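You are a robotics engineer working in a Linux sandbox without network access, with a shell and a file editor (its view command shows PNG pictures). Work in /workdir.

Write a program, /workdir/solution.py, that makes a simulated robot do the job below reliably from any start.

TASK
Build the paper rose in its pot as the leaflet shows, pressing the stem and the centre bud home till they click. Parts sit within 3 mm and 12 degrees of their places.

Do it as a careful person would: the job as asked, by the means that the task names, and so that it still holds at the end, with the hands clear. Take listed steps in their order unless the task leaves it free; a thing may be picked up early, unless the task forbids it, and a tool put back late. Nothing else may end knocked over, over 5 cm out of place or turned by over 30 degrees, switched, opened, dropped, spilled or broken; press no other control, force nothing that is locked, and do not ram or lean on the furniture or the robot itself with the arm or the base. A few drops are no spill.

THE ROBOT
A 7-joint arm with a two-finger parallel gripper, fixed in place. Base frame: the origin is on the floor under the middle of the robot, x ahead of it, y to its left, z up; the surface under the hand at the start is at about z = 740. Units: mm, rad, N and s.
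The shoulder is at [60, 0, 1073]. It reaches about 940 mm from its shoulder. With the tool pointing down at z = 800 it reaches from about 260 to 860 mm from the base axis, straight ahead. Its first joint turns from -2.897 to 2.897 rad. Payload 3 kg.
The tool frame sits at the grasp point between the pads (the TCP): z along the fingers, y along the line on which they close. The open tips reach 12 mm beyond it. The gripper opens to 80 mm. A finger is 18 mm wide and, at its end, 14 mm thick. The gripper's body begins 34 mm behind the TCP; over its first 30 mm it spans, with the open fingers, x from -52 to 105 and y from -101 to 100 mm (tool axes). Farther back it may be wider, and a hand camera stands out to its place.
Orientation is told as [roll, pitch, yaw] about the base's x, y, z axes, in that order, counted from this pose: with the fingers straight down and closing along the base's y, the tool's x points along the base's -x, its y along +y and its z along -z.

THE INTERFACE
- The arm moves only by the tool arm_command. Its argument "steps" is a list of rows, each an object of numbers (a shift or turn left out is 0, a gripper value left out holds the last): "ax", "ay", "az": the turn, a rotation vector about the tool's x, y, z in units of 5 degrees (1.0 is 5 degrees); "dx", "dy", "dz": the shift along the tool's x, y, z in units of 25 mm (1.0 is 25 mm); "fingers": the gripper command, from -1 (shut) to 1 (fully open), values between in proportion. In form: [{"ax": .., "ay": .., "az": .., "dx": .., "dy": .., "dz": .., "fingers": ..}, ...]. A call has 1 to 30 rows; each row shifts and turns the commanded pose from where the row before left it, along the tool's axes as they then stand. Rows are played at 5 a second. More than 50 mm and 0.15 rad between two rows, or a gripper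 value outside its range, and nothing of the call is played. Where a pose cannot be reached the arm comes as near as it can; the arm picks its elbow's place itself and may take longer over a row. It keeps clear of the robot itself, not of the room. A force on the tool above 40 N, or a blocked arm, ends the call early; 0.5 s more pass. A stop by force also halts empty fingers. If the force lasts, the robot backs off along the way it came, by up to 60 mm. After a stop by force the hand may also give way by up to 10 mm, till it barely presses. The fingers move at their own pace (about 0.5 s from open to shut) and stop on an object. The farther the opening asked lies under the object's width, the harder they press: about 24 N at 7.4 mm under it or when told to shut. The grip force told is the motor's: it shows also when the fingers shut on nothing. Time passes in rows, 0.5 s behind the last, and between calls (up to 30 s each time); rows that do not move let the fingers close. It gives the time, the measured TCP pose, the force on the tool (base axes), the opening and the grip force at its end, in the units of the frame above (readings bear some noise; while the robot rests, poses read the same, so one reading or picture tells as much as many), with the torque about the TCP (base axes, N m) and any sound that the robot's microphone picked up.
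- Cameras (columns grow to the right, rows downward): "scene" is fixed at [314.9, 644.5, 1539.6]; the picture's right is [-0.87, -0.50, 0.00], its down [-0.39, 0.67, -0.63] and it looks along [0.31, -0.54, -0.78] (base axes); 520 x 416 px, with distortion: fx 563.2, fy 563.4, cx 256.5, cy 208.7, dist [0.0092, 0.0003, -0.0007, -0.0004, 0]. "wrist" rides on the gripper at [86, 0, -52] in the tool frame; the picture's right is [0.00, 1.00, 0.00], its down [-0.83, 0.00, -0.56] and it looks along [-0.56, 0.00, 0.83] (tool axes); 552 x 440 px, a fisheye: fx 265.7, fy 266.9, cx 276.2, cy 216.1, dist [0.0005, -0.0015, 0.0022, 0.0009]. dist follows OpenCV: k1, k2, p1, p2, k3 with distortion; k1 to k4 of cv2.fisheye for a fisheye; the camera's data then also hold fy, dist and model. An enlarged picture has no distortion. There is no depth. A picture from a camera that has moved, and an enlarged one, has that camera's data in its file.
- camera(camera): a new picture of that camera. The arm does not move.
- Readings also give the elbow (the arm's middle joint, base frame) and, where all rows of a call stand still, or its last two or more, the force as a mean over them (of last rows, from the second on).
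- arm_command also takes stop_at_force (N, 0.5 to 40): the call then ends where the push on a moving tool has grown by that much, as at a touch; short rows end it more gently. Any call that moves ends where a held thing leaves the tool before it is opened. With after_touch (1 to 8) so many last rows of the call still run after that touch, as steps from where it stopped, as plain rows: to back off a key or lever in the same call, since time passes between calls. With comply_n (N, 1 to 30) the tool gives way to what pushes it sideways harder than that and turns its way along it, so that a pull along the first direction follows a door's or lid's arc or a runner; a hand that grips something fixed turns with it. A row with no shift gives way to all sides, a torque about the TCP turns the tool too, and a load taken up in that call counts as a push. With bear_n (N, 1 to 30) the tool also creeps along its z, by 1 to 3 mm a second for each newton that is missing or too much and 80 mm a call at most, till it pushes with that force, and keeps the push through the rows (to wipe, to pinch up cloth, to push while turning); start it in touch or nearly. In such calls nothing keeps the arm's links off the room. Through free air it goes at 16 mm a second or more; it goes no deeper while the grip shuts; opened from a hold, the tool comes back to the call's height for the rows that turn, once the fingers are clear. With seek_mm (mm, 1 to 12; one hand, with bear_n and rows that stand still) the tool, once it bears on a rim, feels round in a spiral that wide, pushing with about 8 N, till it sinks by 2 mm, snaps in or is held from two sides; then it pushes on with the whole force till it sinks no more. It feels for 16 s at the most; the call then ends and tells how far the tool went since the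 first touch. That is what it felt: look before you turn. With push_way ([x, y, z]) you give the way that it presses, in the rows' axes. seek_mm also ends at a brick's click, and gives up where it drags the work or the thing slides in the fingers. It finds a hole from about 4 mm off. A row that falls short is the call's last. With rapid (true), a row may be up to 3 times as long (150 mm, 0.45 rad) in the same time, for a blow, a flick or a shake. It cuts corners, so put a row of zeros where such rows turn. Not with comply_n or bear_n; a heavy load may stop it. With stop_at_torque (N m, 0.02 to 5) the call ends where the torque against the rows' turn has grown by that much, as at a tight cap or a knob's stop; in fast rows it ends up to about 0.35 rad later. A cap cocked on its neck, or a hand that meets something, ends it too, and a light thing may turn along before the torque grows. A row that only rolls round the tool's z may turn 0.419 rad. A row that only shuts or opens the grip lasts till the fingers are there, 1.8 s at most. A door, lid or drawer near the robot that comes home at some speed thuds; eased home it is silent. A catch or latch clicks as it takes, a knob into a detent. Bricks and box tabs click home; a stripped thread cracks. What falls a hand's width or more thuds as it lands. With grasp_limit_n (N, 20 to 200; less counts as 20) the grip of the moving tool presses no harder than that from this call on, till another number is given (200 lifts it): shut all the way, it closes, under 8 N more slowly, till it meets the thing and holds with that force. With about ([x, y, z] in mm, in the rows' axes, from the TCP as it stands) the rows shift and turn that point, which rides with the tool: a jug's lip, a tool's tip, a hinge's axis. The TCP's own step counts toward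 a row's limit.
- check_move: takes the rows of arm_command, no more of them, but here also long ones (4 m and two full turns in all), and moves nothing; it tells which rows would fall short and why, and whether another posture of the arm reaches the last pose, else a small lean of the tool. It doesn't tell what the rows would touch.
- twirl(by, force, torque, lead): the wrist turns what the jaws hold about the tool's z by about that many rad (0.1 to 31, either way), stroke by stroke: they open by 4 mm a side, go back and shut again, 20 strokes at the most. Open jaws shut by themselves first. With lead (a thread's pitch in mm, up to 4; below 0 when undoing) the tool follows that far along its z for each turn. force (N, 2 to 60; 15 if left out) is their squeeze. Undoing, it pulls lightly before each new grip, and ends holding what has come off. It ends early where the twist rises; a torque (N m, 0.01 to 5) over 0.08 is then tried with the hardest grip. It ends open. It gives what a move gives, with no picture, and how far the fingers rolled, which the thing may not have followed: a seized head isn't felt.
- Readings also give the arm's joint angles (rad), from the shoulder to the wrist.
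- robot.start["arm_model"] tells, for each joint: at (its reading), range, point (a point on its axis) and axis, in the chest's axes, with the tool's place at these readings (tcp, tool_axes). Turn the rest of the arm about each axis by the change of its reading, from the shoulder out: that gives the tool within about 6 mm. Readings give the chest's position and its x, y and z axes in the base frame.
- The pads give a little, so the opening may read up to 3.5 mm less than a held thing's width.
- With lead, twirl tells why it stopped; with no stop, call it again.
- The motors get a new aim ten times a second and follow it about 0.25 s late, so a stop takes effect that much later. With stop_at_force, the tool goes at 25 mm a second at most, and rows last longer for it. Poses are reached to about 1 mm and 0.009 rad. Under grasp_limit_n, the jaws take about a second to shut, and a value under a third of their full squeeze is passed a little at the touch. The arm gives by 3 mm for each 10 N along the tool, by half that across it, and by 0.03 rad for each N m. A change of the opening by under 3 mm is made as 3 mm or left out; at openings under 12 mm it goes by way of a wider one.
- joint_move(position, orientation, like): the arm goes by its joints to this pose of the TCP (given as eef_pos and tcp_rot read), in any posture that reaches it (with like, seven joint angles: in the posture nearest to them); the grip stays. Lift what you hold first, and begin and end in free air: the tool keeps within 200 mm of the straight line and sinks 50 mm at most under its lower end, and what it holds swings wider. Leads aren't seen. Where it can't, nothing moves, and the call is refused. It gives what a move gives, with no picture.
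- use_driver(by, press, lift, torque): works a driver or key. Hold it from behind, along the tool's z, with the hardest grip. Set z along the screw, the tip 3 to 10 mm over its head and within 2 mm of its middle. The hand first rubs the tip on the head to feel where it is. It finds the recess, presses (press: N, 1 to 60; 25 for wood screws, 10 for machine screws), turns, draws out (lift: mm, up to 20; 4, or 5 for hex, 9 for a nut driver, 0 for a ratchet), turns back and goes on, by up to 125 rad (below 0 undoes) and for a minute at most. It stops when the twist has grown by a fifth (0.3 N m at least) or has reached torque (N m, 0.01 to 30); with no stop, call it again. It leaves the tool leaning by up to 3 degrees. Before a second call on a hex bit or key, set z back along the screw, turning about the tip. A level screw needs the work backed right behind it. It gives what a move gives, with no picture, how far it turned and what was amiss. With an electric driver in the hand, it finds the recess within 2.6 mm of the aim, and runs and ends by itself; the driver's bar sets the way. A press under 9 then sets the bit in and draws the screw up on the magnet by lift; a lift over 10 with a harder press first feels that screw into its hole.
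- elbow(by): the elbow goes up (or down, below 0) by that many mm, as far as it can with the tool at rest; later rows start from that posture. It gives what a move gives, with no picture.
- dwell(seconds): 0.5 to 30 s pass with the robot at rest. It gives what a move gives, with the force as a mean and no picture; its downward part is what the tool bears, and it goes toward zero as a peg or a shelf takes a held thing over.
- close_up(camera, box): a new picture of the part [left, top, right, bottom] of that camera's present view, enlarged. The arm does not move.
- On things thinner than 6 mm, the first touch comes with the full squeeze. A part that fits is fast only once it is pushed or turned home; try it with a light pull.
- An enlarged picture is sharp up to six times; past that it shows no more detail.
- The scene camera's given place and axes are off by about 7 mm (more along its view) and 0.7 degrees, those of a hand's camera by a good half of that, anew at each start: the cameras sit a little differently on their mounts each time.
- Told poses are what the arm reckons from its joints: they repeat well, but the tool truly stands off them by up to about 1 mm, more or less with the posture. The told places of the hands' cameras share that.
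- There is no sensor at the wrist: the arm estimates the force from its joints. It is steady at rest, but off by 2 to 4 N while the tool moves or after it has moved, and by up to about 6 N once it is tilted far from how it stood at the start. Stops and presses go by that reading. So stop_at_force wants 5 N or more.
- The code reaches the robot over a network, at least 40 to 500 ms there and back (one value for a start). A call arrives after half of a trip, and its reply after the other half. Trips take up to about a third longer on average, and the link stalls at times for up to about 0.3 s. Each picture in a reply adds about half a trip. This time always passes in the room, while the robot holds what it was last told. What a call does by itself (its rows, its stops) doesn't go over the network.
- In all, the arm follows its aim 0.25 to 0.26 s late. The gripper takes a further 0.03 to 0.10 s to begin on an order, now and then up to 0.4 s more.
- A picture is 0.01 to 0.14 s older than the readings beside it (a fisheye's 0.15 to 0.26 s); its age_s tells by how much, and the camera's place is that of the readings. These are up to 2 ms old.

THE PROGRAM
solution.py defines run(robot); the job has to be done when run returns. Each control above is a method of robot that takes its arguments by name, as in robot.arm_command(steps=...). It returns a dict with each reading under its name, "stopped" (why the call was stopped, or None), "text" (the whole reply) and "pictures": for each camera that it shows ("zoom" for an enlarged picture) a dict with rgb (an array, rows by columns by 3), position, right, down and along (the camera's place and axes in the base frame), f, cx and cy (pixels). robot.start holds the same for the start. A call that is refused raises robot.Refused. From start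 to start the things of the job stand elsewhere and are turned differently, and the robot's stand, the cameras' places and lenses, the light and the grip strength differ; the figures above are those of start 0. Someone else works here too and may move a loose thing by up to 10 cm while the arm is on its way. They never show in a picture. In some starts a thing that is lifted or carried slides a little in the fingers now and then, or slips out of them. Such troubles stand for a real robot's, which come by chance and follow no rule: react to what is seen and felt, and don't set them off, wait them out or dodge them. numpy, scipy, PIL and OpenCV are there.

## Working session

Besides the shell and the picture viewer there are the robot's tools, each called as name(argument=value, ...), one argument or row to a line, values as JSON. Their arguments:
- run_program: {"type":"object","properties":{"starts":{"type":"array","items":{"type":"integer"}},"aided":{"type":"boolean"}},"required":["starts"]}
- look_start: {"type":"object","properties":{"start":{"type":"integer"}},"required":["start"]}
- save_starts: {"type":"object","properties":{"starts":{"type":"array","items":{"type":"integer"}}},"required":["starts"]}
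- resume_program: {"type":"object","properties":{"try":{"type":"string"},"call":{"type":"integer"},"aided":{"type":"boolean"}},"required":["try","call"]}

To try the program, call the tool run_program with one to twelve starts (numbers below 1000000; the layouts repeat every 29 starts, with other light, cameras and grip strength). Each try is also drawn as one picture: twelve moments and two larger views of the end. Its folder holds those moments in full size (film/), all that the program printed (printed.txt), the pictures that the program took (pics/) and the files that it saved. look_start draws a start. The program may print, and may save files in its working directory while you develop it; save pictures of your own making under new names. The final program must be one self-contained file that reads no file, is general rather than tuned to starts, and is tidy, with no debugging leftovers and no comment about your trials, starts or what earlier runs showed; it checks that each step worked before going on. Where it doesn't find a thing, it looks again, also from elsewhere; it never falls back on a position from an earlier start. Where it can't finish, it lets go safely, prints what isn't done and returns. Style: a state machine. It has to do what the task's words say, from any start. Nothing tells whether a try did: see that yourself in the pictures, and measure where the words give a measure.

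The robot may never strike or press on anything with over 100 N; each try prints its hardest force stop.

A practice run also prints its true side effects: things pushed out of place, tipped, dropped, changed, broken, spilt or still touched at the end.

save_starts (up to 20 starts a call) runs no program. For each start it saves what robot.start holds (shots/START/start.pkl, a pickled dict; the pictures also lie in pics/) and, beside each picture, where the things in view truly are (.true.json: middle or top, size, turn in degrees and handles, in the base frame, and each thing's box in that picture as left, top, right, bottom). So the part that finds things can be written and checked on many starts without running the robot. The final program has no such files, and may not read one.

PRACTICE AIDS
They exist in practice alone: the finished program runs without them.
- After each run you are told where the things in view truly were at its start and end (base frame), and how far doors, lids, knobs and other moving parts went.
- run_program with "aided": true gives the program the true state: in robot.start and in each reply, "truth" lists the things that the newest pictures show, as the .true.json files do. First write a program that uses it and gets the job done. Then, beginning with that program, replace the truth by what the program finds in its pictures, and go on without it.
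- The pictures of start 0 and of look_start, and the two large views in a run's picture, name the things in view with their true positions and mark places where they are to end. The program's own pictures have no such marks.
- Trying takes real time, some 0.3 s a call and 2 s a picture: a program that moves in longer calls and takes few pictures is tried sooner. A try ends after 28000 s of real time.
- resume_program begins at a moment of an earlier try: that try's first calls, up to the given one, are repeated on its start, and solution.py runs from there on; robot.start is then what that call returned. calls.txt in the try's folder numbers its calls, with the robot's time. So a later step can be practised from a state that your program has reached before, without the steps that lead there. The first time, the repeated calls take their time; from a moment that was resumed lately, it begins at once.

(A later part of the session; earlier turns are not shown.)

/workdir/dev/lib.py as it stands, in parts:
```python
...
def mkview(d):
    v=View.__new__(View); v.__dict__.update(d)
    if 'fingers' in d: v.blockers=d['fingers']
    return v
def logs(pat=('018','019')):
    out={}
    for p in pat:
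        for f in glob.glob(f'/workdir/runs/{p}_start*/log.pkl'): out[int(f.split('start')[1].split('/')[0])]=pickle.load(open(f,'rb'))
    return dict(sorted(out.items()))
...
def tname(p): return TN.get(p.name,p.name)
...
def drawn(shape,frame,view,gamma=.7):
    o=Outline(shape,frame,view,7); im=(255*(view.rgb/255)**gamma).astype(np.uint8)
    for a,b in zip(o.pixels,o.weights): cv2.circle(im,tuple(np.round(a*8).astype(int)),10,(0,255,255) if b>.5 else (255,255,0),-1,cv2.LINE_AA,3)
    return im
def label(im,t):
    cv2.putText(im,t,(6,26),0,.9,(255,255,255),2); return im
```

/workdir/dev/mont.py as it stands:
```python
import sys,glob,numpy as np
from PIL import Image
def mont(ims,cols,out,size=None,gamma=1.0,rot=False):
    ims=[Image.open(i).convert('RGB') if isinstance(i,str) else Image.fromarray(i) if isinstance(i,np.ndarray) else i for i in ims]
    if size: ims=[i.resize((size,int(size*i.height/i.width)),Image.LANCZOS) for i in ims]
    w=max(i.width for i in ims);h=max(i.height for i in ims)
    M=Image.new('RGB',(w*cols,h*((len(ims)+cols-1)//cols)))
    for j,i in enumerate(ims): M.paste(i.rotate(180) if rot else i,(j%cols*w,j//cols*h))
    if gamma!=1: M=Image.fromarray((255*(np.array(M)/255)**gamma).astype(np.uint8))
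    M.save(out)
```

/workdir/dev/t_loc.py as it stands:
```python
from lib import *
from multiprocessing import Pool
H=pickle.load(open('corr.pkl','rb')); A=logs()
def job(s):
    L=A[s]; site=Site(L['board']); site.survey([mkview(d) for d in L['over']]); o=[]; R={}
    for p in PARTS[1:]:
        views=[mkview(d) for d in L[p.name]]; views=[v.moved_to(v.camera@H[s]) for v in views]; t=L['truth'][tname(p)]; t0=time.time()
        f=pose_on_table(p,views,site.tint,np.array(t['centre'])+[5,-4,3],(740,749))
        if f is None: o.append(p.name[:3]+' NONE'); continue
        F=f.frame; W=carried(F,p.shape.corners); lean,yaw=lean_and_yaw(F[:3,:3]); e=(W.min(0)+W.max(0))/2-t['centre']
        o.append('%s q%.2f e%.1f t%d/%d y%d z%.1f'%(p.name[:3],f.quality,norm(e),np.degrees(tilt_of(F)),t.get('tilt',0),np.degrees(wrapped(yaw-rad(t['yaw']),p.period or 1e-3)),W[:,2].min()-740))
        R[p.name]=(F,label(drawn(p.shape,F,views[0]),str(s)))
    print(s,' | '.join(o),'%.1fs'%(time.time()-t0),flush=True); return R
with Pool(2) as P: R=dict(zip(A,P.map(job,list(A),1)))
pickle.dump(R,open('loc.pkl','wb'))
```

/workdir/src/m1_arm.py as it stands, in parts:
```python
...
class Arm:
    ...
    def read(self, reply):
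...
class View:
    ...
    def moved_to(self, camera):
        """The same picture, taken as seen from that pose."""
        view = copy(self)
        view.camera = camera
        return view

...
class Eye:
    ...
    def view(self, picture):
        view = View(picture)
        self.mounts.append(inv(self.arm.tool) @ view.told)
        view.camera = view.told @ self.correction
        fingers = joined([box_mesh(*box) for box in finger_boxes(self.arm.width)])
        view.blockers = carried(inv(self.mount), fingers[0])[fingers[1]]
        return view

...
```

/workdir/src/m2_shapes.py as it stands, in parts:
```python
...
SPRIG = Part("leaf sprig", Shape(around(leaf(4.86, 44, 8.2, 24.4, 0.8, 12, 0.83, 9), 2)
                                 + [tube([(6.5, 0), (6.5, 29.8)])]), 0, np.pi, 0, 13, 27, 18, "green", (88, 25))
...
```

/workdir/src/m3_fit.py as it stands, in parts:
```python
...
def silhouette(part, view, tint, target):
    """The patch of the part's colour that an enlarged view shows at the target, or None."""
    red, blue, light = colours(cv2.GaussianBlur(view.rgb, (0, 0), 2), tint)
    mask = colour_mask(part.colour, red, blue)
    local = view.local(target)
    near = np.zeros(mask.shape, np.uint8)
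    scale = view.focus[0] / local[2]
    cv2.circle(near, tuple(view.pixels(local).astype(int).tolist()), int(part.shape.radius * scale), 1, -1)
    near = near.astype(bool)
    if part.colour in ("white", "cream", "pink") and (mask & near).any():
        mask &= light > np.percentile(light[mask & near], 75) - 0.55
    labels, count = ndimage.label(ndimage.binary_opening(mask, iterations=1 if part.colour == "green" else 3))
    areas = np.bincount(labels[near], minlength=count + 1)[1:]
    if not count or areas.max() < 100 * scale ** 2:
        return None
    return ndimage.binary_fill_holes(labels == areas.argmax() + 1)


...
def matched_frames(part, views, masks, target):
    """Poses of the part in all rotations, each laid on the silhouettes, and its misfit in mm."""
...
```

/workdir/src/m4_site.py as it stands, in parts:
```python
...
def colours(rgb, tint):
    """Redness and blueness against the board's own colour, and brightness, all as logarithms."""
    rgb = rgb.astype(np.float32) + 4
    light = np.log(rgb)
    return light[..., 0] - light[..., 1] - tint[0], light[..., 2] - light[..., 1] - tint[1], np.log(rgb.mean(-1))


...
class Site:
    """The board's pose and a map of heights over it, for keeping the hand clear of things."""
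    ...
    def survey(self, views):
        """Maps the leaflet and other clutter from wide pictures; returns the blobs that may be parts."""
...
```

```bash
cd /workdir/dev; cat > t_loc2.py <<'EOF'
from lib import *
H=pickle.load(open('corr.pkl','rb')); A=logs(); ims=[]
for s in (10,28):
    L=A[s]; site=Site(L['board']); site.survey([mkview(d) for d in L['over']]); p=SPRIG
    views=[mkview(d) for d in L[p.name]]; views=[v.moved_to(v.camera@H[s]) for v in views]; t=L['truth'][tname(p)]; print(t)
    target=np.array(t['centre']); masks=[silhouette(p,v,site.tint,target) for v in views]
    fr,mis=matched_frames(p,views,masks,target); k=mis.argmin(); print(np.sort(mis)[:10])
    for v,m in zip(views,masks):
        im=drawn(p.shape,fr[k],v); im[m&~ndimage.binary_erosion(m)]=(255,0,0); ims.append(im)
mont(ims,4,'../pics/a.png',size=490)
EOF
python t_loc2.py
```

```text
{'name': 'leaf sprig', 'centre': [460.0, 247.0, 752.0], 'size': [88.0, 24.0, 30.0], 'yaw': -105.0, 'tilt': 110, 'foot_top_z': [735.0, 768.0]}
[11.93703336 12.02127431 12.13181972 12.22797175 12.64966451 12.70937491 12.8353014  12.89102647 12.89236674 13.1517187 ]
{'name': 'leaf sprig', 'centre': [174.0, 834.0, 752.0], 'size': [88.0, 24.0, 30.0], 'yaw': -140.0, 'tilt': 110, 'foot_top_z': [735.0, 768.0]}
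[11.74290315 11.83040132 11.95061649 11.97901124 12.01818    12.06045384 12.06050821 12.18997137 12.19460706 12.32026322]
```

View /workdir/pics/a.png

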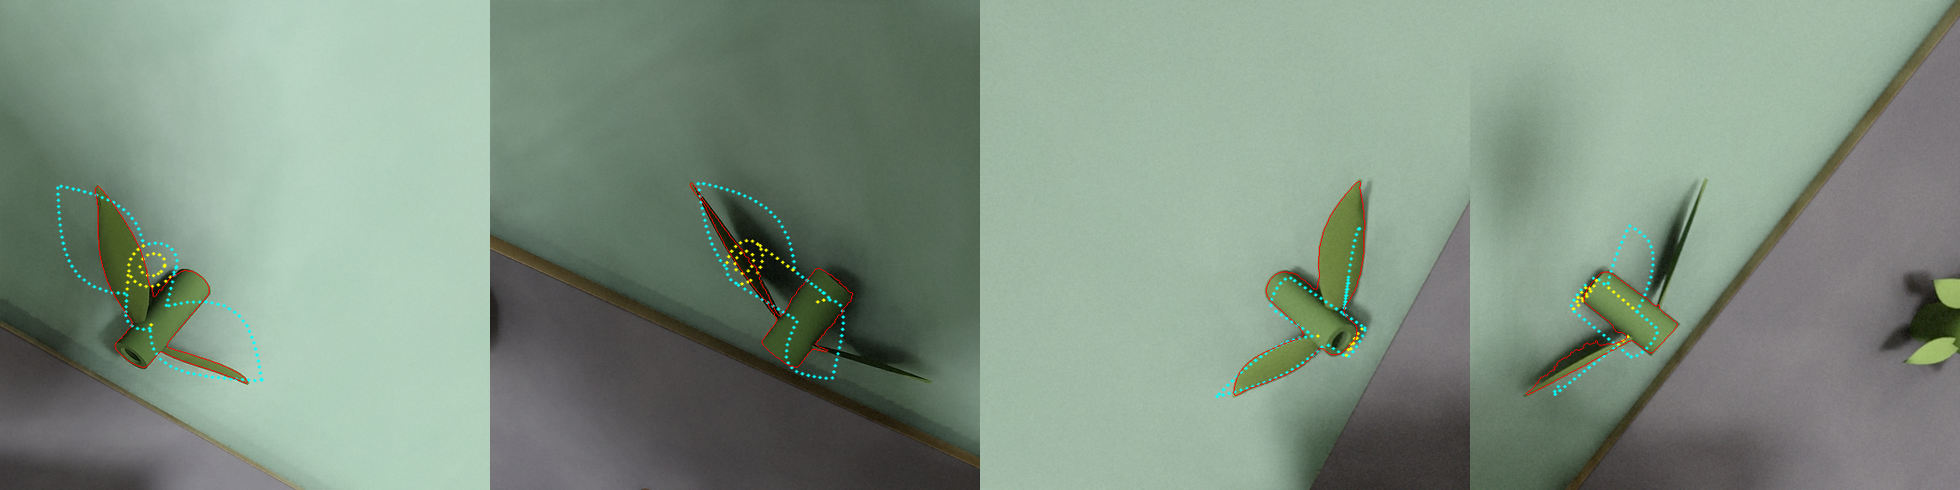

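```bash
cd /workdir/dev; python - <<'EOF'
p='/workdir/src/m3_fit.py'; s=open(p).read()
s=s.replace("colours(cv2.GaussianBlur(view.rgb, (0, 0), 2), tint)","colours(cv2.GaussianBlur(view.rgb, (0, 0), 1.2 if part is SPRIG else 2), tint)")
s=s.replace("""    labels, count = ndimage.label(ndimage.binary_opening(mask, iterations=1 if part.colour == "green" else 3))
    areas = np.bincount(labels[near], minlength=count + 1)[1:]
    if not count or areas.max() < 100 * scale ** 2:
        return None
    return ndimage.binary_fill_holes(labels == areas.argmax() + 1)
""","""    if part is SPRIG:
        labels, count = ndimage.label(ndimage.distance_transform_edt(~mask) < 2.5 * scale)
    else:
        labels, count = ndimage.label(ndimage.binary_opening(mask, iterations=3))
    areas = np.bincount(labels[near & mask], minlength=count + 1)[1:]
    if not count or areas.max() < 100 * scale ** 2:
        return None
    return ndimage.binary_fill_holes(mask & (labels == areas.argmax() + 1))
""")
open(p,'w').write(s)
EOF
python t_loc2.py; OMP_NUM_THREADS=1 OPENBLAS_NUM_THREADS=1 python t_loc.py | cut -c1-70
```

```text
{'name': 'leaf sprig', 'centre': [460.0, 247.0, 752.0], 'size': [88.0, 24.0, 30.0], 'yaw': -105.0, 'tilt': 110, 'foot_top_z': [735.0, 768.0]}
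[1.68774584 2.94257784 2.9492497  3.2313396  3.28146561 3.5096539  3.86854439 4.03709507 4.05344042 4.31214731]
{'name': 'leaf sprig', 'centre': [174.0, 834.0, 752.0], 'size': [88.0, 24.0, 30.0], 'yaw': -140.0, 'tilt': 110, 'foot_top_z': [735.0, 768.0]}
[1.41391314 2.30642818 2.67164421 2.86253428 3.45637358 3.48201636 3.6536576  3.83003799 3.94385537 3.98102057]
0 lea q0.97 e1.3 t0/0 y0 z7.8 | cal q0.96 e3.8 t0/0 y0 z-0.9 | whi q0.
1 lea q0.93 e2.0 t0/0 y0 z7.6 | cal q0.95 e3.9 t0/0 y0 z7.9 | whi q0.7
4 lea q0.95 e2.1 t0/0 y0 z7.2 | cal q0.96 e3.2 t0/0 y0 z7.7 | whi q0.7
2 lea q0.95 e2.6 t0/0 y0 z7.3 | cal q0.95 e2.5 t0/0 y0 z7.7 | whi q0.7
5 lea q0.92 e1.8 t0/0 y0 z7.5 | cal q0.95 e3.1 t0/0 y0 z7.8 | whi q0.7
8 lea q0.93 e1.7 t0/0 y0 z7.6 | cal q0.94 e3.3 t0/0 y0 z-1.2 | whi q0.
10 lea q0.84 e3.1 t110/110 y0 z-1.5 | cal q0.96 e3.2 t0/0 y0 z7.9 | wh
11 lea q0.95 e1.4 t0/0 y0 z7.7 | cal q0.95 e1.7 t0/0 y0 z8.1 | whi q0.
16 lea q0.96 e1.7 t0/0 y0 z7.6 | cal q0.96 e2.5 t0/0 y0 z7.9 | whi q0.
12 lea q0.95 e1.9 t0/0 y0 z7.7 | cal q0.95 e3.3 t0/0 y0 z8.1 | whi q0.
19 lea q0.92 e2.0 t0/0 y0 z7.1 | cal q0.96 e1.5 t0/0 y0 z-1.1 | whi q0
18 lea q0.95 e1.7 t0/0 y0 z7.6 | cal q0.96 e2.2 t0/0 y0 z-1.4 | whi q0
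26 lea q0.97 e2.0 t0/0 y0 z7.5 | cal q0.94 e2.4 t0/0 y0 z7.5 | whi q0.
28 lea q0.79 e9.0 t110/110 y0 z-2.0 | cal q0.93 e3.7 t0/0 y0 z7.7 | wh
```

View /workdir/pics/a.png

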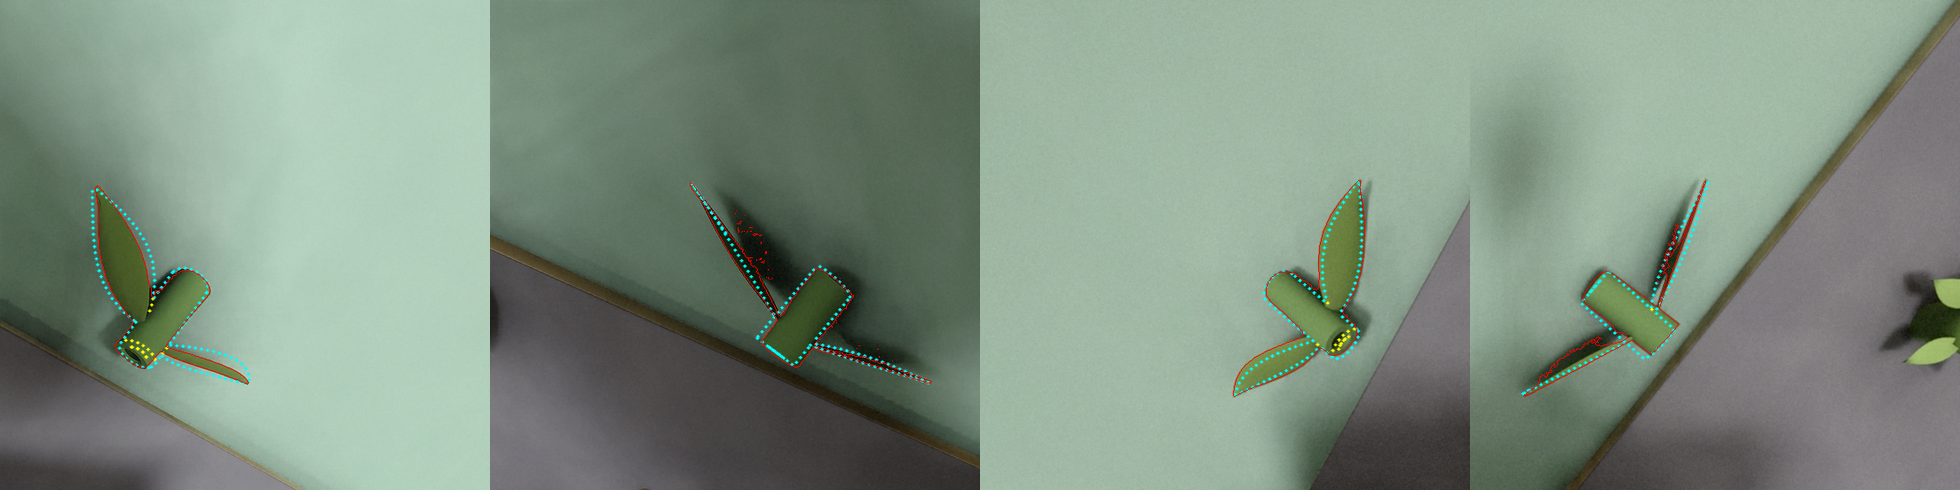

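```bash
cd /workdir/dev; ls -lt e*.py | head; cat e5.py | head -90; cat ../runs/015_start1/printed.txt | cut -c1-220 | head -60
```

```text
-rw-r--r-- 1 agent agent  688 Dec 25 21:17 e7.py
-rw-r--r-- 1 agent agent  870 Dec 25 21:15 e6.py
-rw-r--r-- 1 agent agent  809 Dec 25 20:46 e4c.py
-rw-r--r-- 1 agent agent  832 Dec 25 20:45 e4b.py
-rw-r--r-- 1 agent agent 1280 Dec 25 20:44 e5.py
-rw-r--r-- 1 agent agent 1527 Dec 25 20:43 e4.py
-rw-r--r-- 1 agent agent 1131 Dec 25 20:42 e3.py
-rw-r--r-- 1 agent agent  392 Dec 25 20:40 e2.py
-rw-r--r-- 1 agent agent  866 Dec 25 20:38 e1.py
def run(robot):
    A=Arm(robot); T={t['name']:t for t in robot.start['truth']}
    pot=np.array([578,493,797.])
    for yaw,pitch,roll,dist,dirt in [(0,0,0,200,(-.3,0,1)),(0,0,0,300,(-.3,0,1)),(0.8,0,0,200,(-.3,0,1)),(1.57,0,0,200,(-.3,0,1)),(1.57,0,0,260,(-.8,0.2,1)),(0,0.3,0,200,(-.5,0,1)),
          (-0.8,0,0,200,(-.3,0,1)),(-1.57,0,0,200,(-.3,0,1)),(0,-0.3,0,220,(-.3,0,1)),(0,0,0,260,(-1.2,0,1))]:
        R=Rot.from_euler('z',np.pi/4).as_matrix()@rpy2R([roll,pitch,yaw]); p=A.aim(pot,dist,R,dirt)
        A.go([A.p[0],A.p[1],max(A.p[2],930)]); A.go([p[0],p[1],max(p[2],930)],R); A.go(p,R); A.zoom(pot,52,'pot')
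    def look(P,az,el,dist,rad,tag):
        R=rpy2R([0,0,az]); e=np.radians(el)
        p=A.aim(P,dist,R,(-np.cos(e),0,np.sin(e)))
        if np.linalg.norm(p[:2]-A.p[:2])>150: A.go([A.p[0],A.p[1],920]); A.go([p[0],p[1],920],R)
        A.go(p,R); A.zoom(P,rad,tag)
    for n,azs in [('red petal layer',(0.1,0.52,0.94)),('centre bud',(0.4,0.8,1.2)),('leaf sprig',(0.2,0.9,1.6)),('rose stem',(0.6,1.2))]:
        P=np.array(T[n]['centre']); rad=max(T[n]['size'])*0.66
        for az in azs: look(P,az,88,190,rad,n)
        for az in azs[::-1]: look(P,az,55,180,rad,n)
        for az in azs: look(P,az,24,200,rad,n)
        A.go([A.p[0],A.p[1],930])
    A.save()
pitch -42 [619.3, -29.4, 767.3] F [-3.6, 0.6, 4.4] w 80.0 0.1 STOP []
[0.0, -0.731, -0.173] [-1.251, 1.119, 1.03, 2.257, -2.527, 0.74, 1.761]
pitch -50 [619.7, -30.0, 781.4] F [-3.2, 1.3, 4.4] w 80.0 0.0 STOP []
[-0.003, -0.873, -0.171] [-1.363, 1.243, 1.096, 2.323, -2.737, 0.862, 1.772]
pitch 50 [399.7, -29.1, 750.7] F [-0.1, -0.9, -2.3] w 80.0 0.0  []
[0.0, 0.869, -0.173] [-1.244, 1.161, 1.047, 2.171, -0.806, 1.529, 0.712]
pitch 58 [399.4, -29.3, 759.9] F [-0.8, -2.3, -0.8] w 80.0 0.0 STOP []
[0.002, 1.007, -0.173] [-1.187, 1.187, 1.025, 2.08, -0.712, 1.656, 0.689]
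pitch 66 [399.9, -29.4, 768.2] F [-1.1, -0.8, -1.9] w 80.0 0.0 STOP []
[-0.008, 1.149, -0.185] [-1.121, 1.218, 0.993, 1.977, -0.627, 1.787, 0.681]
A 6 before [301.0, 607.0, 759.0] -150.0 tool yaw 84.0
 grip [302.3, 608.1, 767.4] F [-0.4, -0.7, 0.0] w 35.9 17.9  []
    [302.2, 608.1, 767.4] F [-0.4, -0.8, 0.0] w 35.9 17.7  []
   TRUE green calyx [298.0, 607.0, 759.0] yaw -150.0 tilt 0
   TRUE green calyx [298.0, 607.0, 819.0] yaw -150.0 tilt 0
 push [302.2, 607.7, 767.2] F [-1.0, 0.7, 0.7] w 35.9 17.7 STOP []
   TRUE green calyx [298.0, 607.0, 759.0] yaw -150.0 tilt 0
A 10 before [298.0, 607.0, 759.0] -150.0 tool yaw 84.0
 grip [299.4, 607.8, 771.1] F [-0.4, 0.6, -0.2] w 35.2 17.9  []
    [299.3, 607.8, 771.1] F [-0.4, 0.6, -0.2] w 35.2 17.5  []
   TRUE green calyx [295.0, 608.0, 760.0] yaw -149.0 tilt 7
   TRUE green calyx [295.0, 607.0, 820.0] yaw -149.0 tilt 7
 push [300.1, 607.5, 771.0] F [-0.9, -0.7, 1.2] w 35.2 17.8 STOP []
   TRUE green calyx [296.0, 607.0, 760.0] yaw -149.0 tilt 7
B 6 before [294.0, 607.0, 759.0] -149.0 tool yaw 67.0
 grip [298.0, 612.6, 767.5] F [-1.2, -0.5, 0.4] w 38.9 17.8  []
    [297.9, 612.6, 767.4] F [-1.2, -0.6, 0.4] w 38.9 17.7  []
   TRUE green calyx [294.0, 607.0, 760.0] yaw -149.0 tilt 1
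   TRUE green calyx [294.0, 607.0, 820.0] yaw -149.0 tilt 1
 push [298.1, 613.1, 766.7] F [-1.1, 0.9, -0.1] w 38.9 17.6 STOP []
   TRUE green calyx [294.0, 607.0, 759.0] yaw -149.0 tilt 3
A 6 before [294.0, 606.0, 759.0] -149.0 tool yaw 85.0
 grip [295.7, 606.9, 767.1] F [-0.2, -0.3, 0.1] w 35.2 17.8  []
    [295.7, 606.9, 767.1] F [-0.2, -0.3, 0.1] w 35.2 17.9  []
   TRUE green calyx [291.0, 607.0, 760.0] yaw -147.0 tilt 7
   TRUE green calyx [291.0, 607.0, 820.0] yaw -147.0 tilt 7
 push [295.9, 607.0, 767.0] F [-1.2, -1.5, 1.5] w 35.2 17.0 STOP []
   TRUE green calyx [291.0, 607.0, 760.0] yaw -147.0 tilt 7
down [577.8, 493.4, 868.6] F [0.5, -0.3, 1.0] w 5.2 22.4 STOP []
press [578.7, 493.9, 866.9] F [-1.4, -2.2, 13.7] w 5.2 22.1  ['heard: snap']
bud grip 24 [520.5, 395.0, 785.6] F [-0.9, 0.6, -0.1] w 15.6 18.8  []
   TRUE centre bud [521.0, 394.0, 765.0] yaw -45.0 tilt 2
bud grip 21 [520.3, 395.1, 782.2] F [-0.1, 0.5, 0.7] w 15.8 17.9  []
   TRUE centre bud [521.0, 394.0, 765.0] yaw -44.0 tilt 1
bud grip 18 [520.0, 394.7, 778.7] F [-1.0, 0.0, 0.6] w 16.1 18.3  []
   TRUE centre bud [521.0, 394.0, 765.0] yaw -44.0 tilt 0
bud grip 14 [520.7, 394.7, 775.2] F [-2.3, 0.1, -1.1] w 16.1 17.2  []
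   TRUE centre bud [522.0, 394.0, 765.0] yaw -44.0 tilt 0
   TRUE centre bud [579.0, 492.0, 893.0] yaw -44.0 tilt 0
bud down [577.9, 493.0, 894.4] F [-1.7, 0.4, 0.3] w 16.1 16.8  []
   TRUE centre bud [578.0, 492.0, 884.0] yaw -44.0 tilt 0
   TRUE centre bud [578.0, 493.0, 882.0] yaw -42.0 tilt 0
touch [577.4, 495.1, 908.0] F [-0.6, 0.4, 0.9] w 0.0 0.1 STOP ['heard: snap']
   TRUE centre bud [578.0, 493.0, 880.0] yaw -42.0 tilt 0
press [577.8, 495.4, 907.9] F [-0.8, 0.4, 14.9] w 0.0 0.0  []
   TRUE centre bud [578.0, 493.0, 880.0] yaw -41.0 tilt 0
   TRUE centre bud [578.0, 493.0, 880.0] yaw -41.0 tilt 0
```

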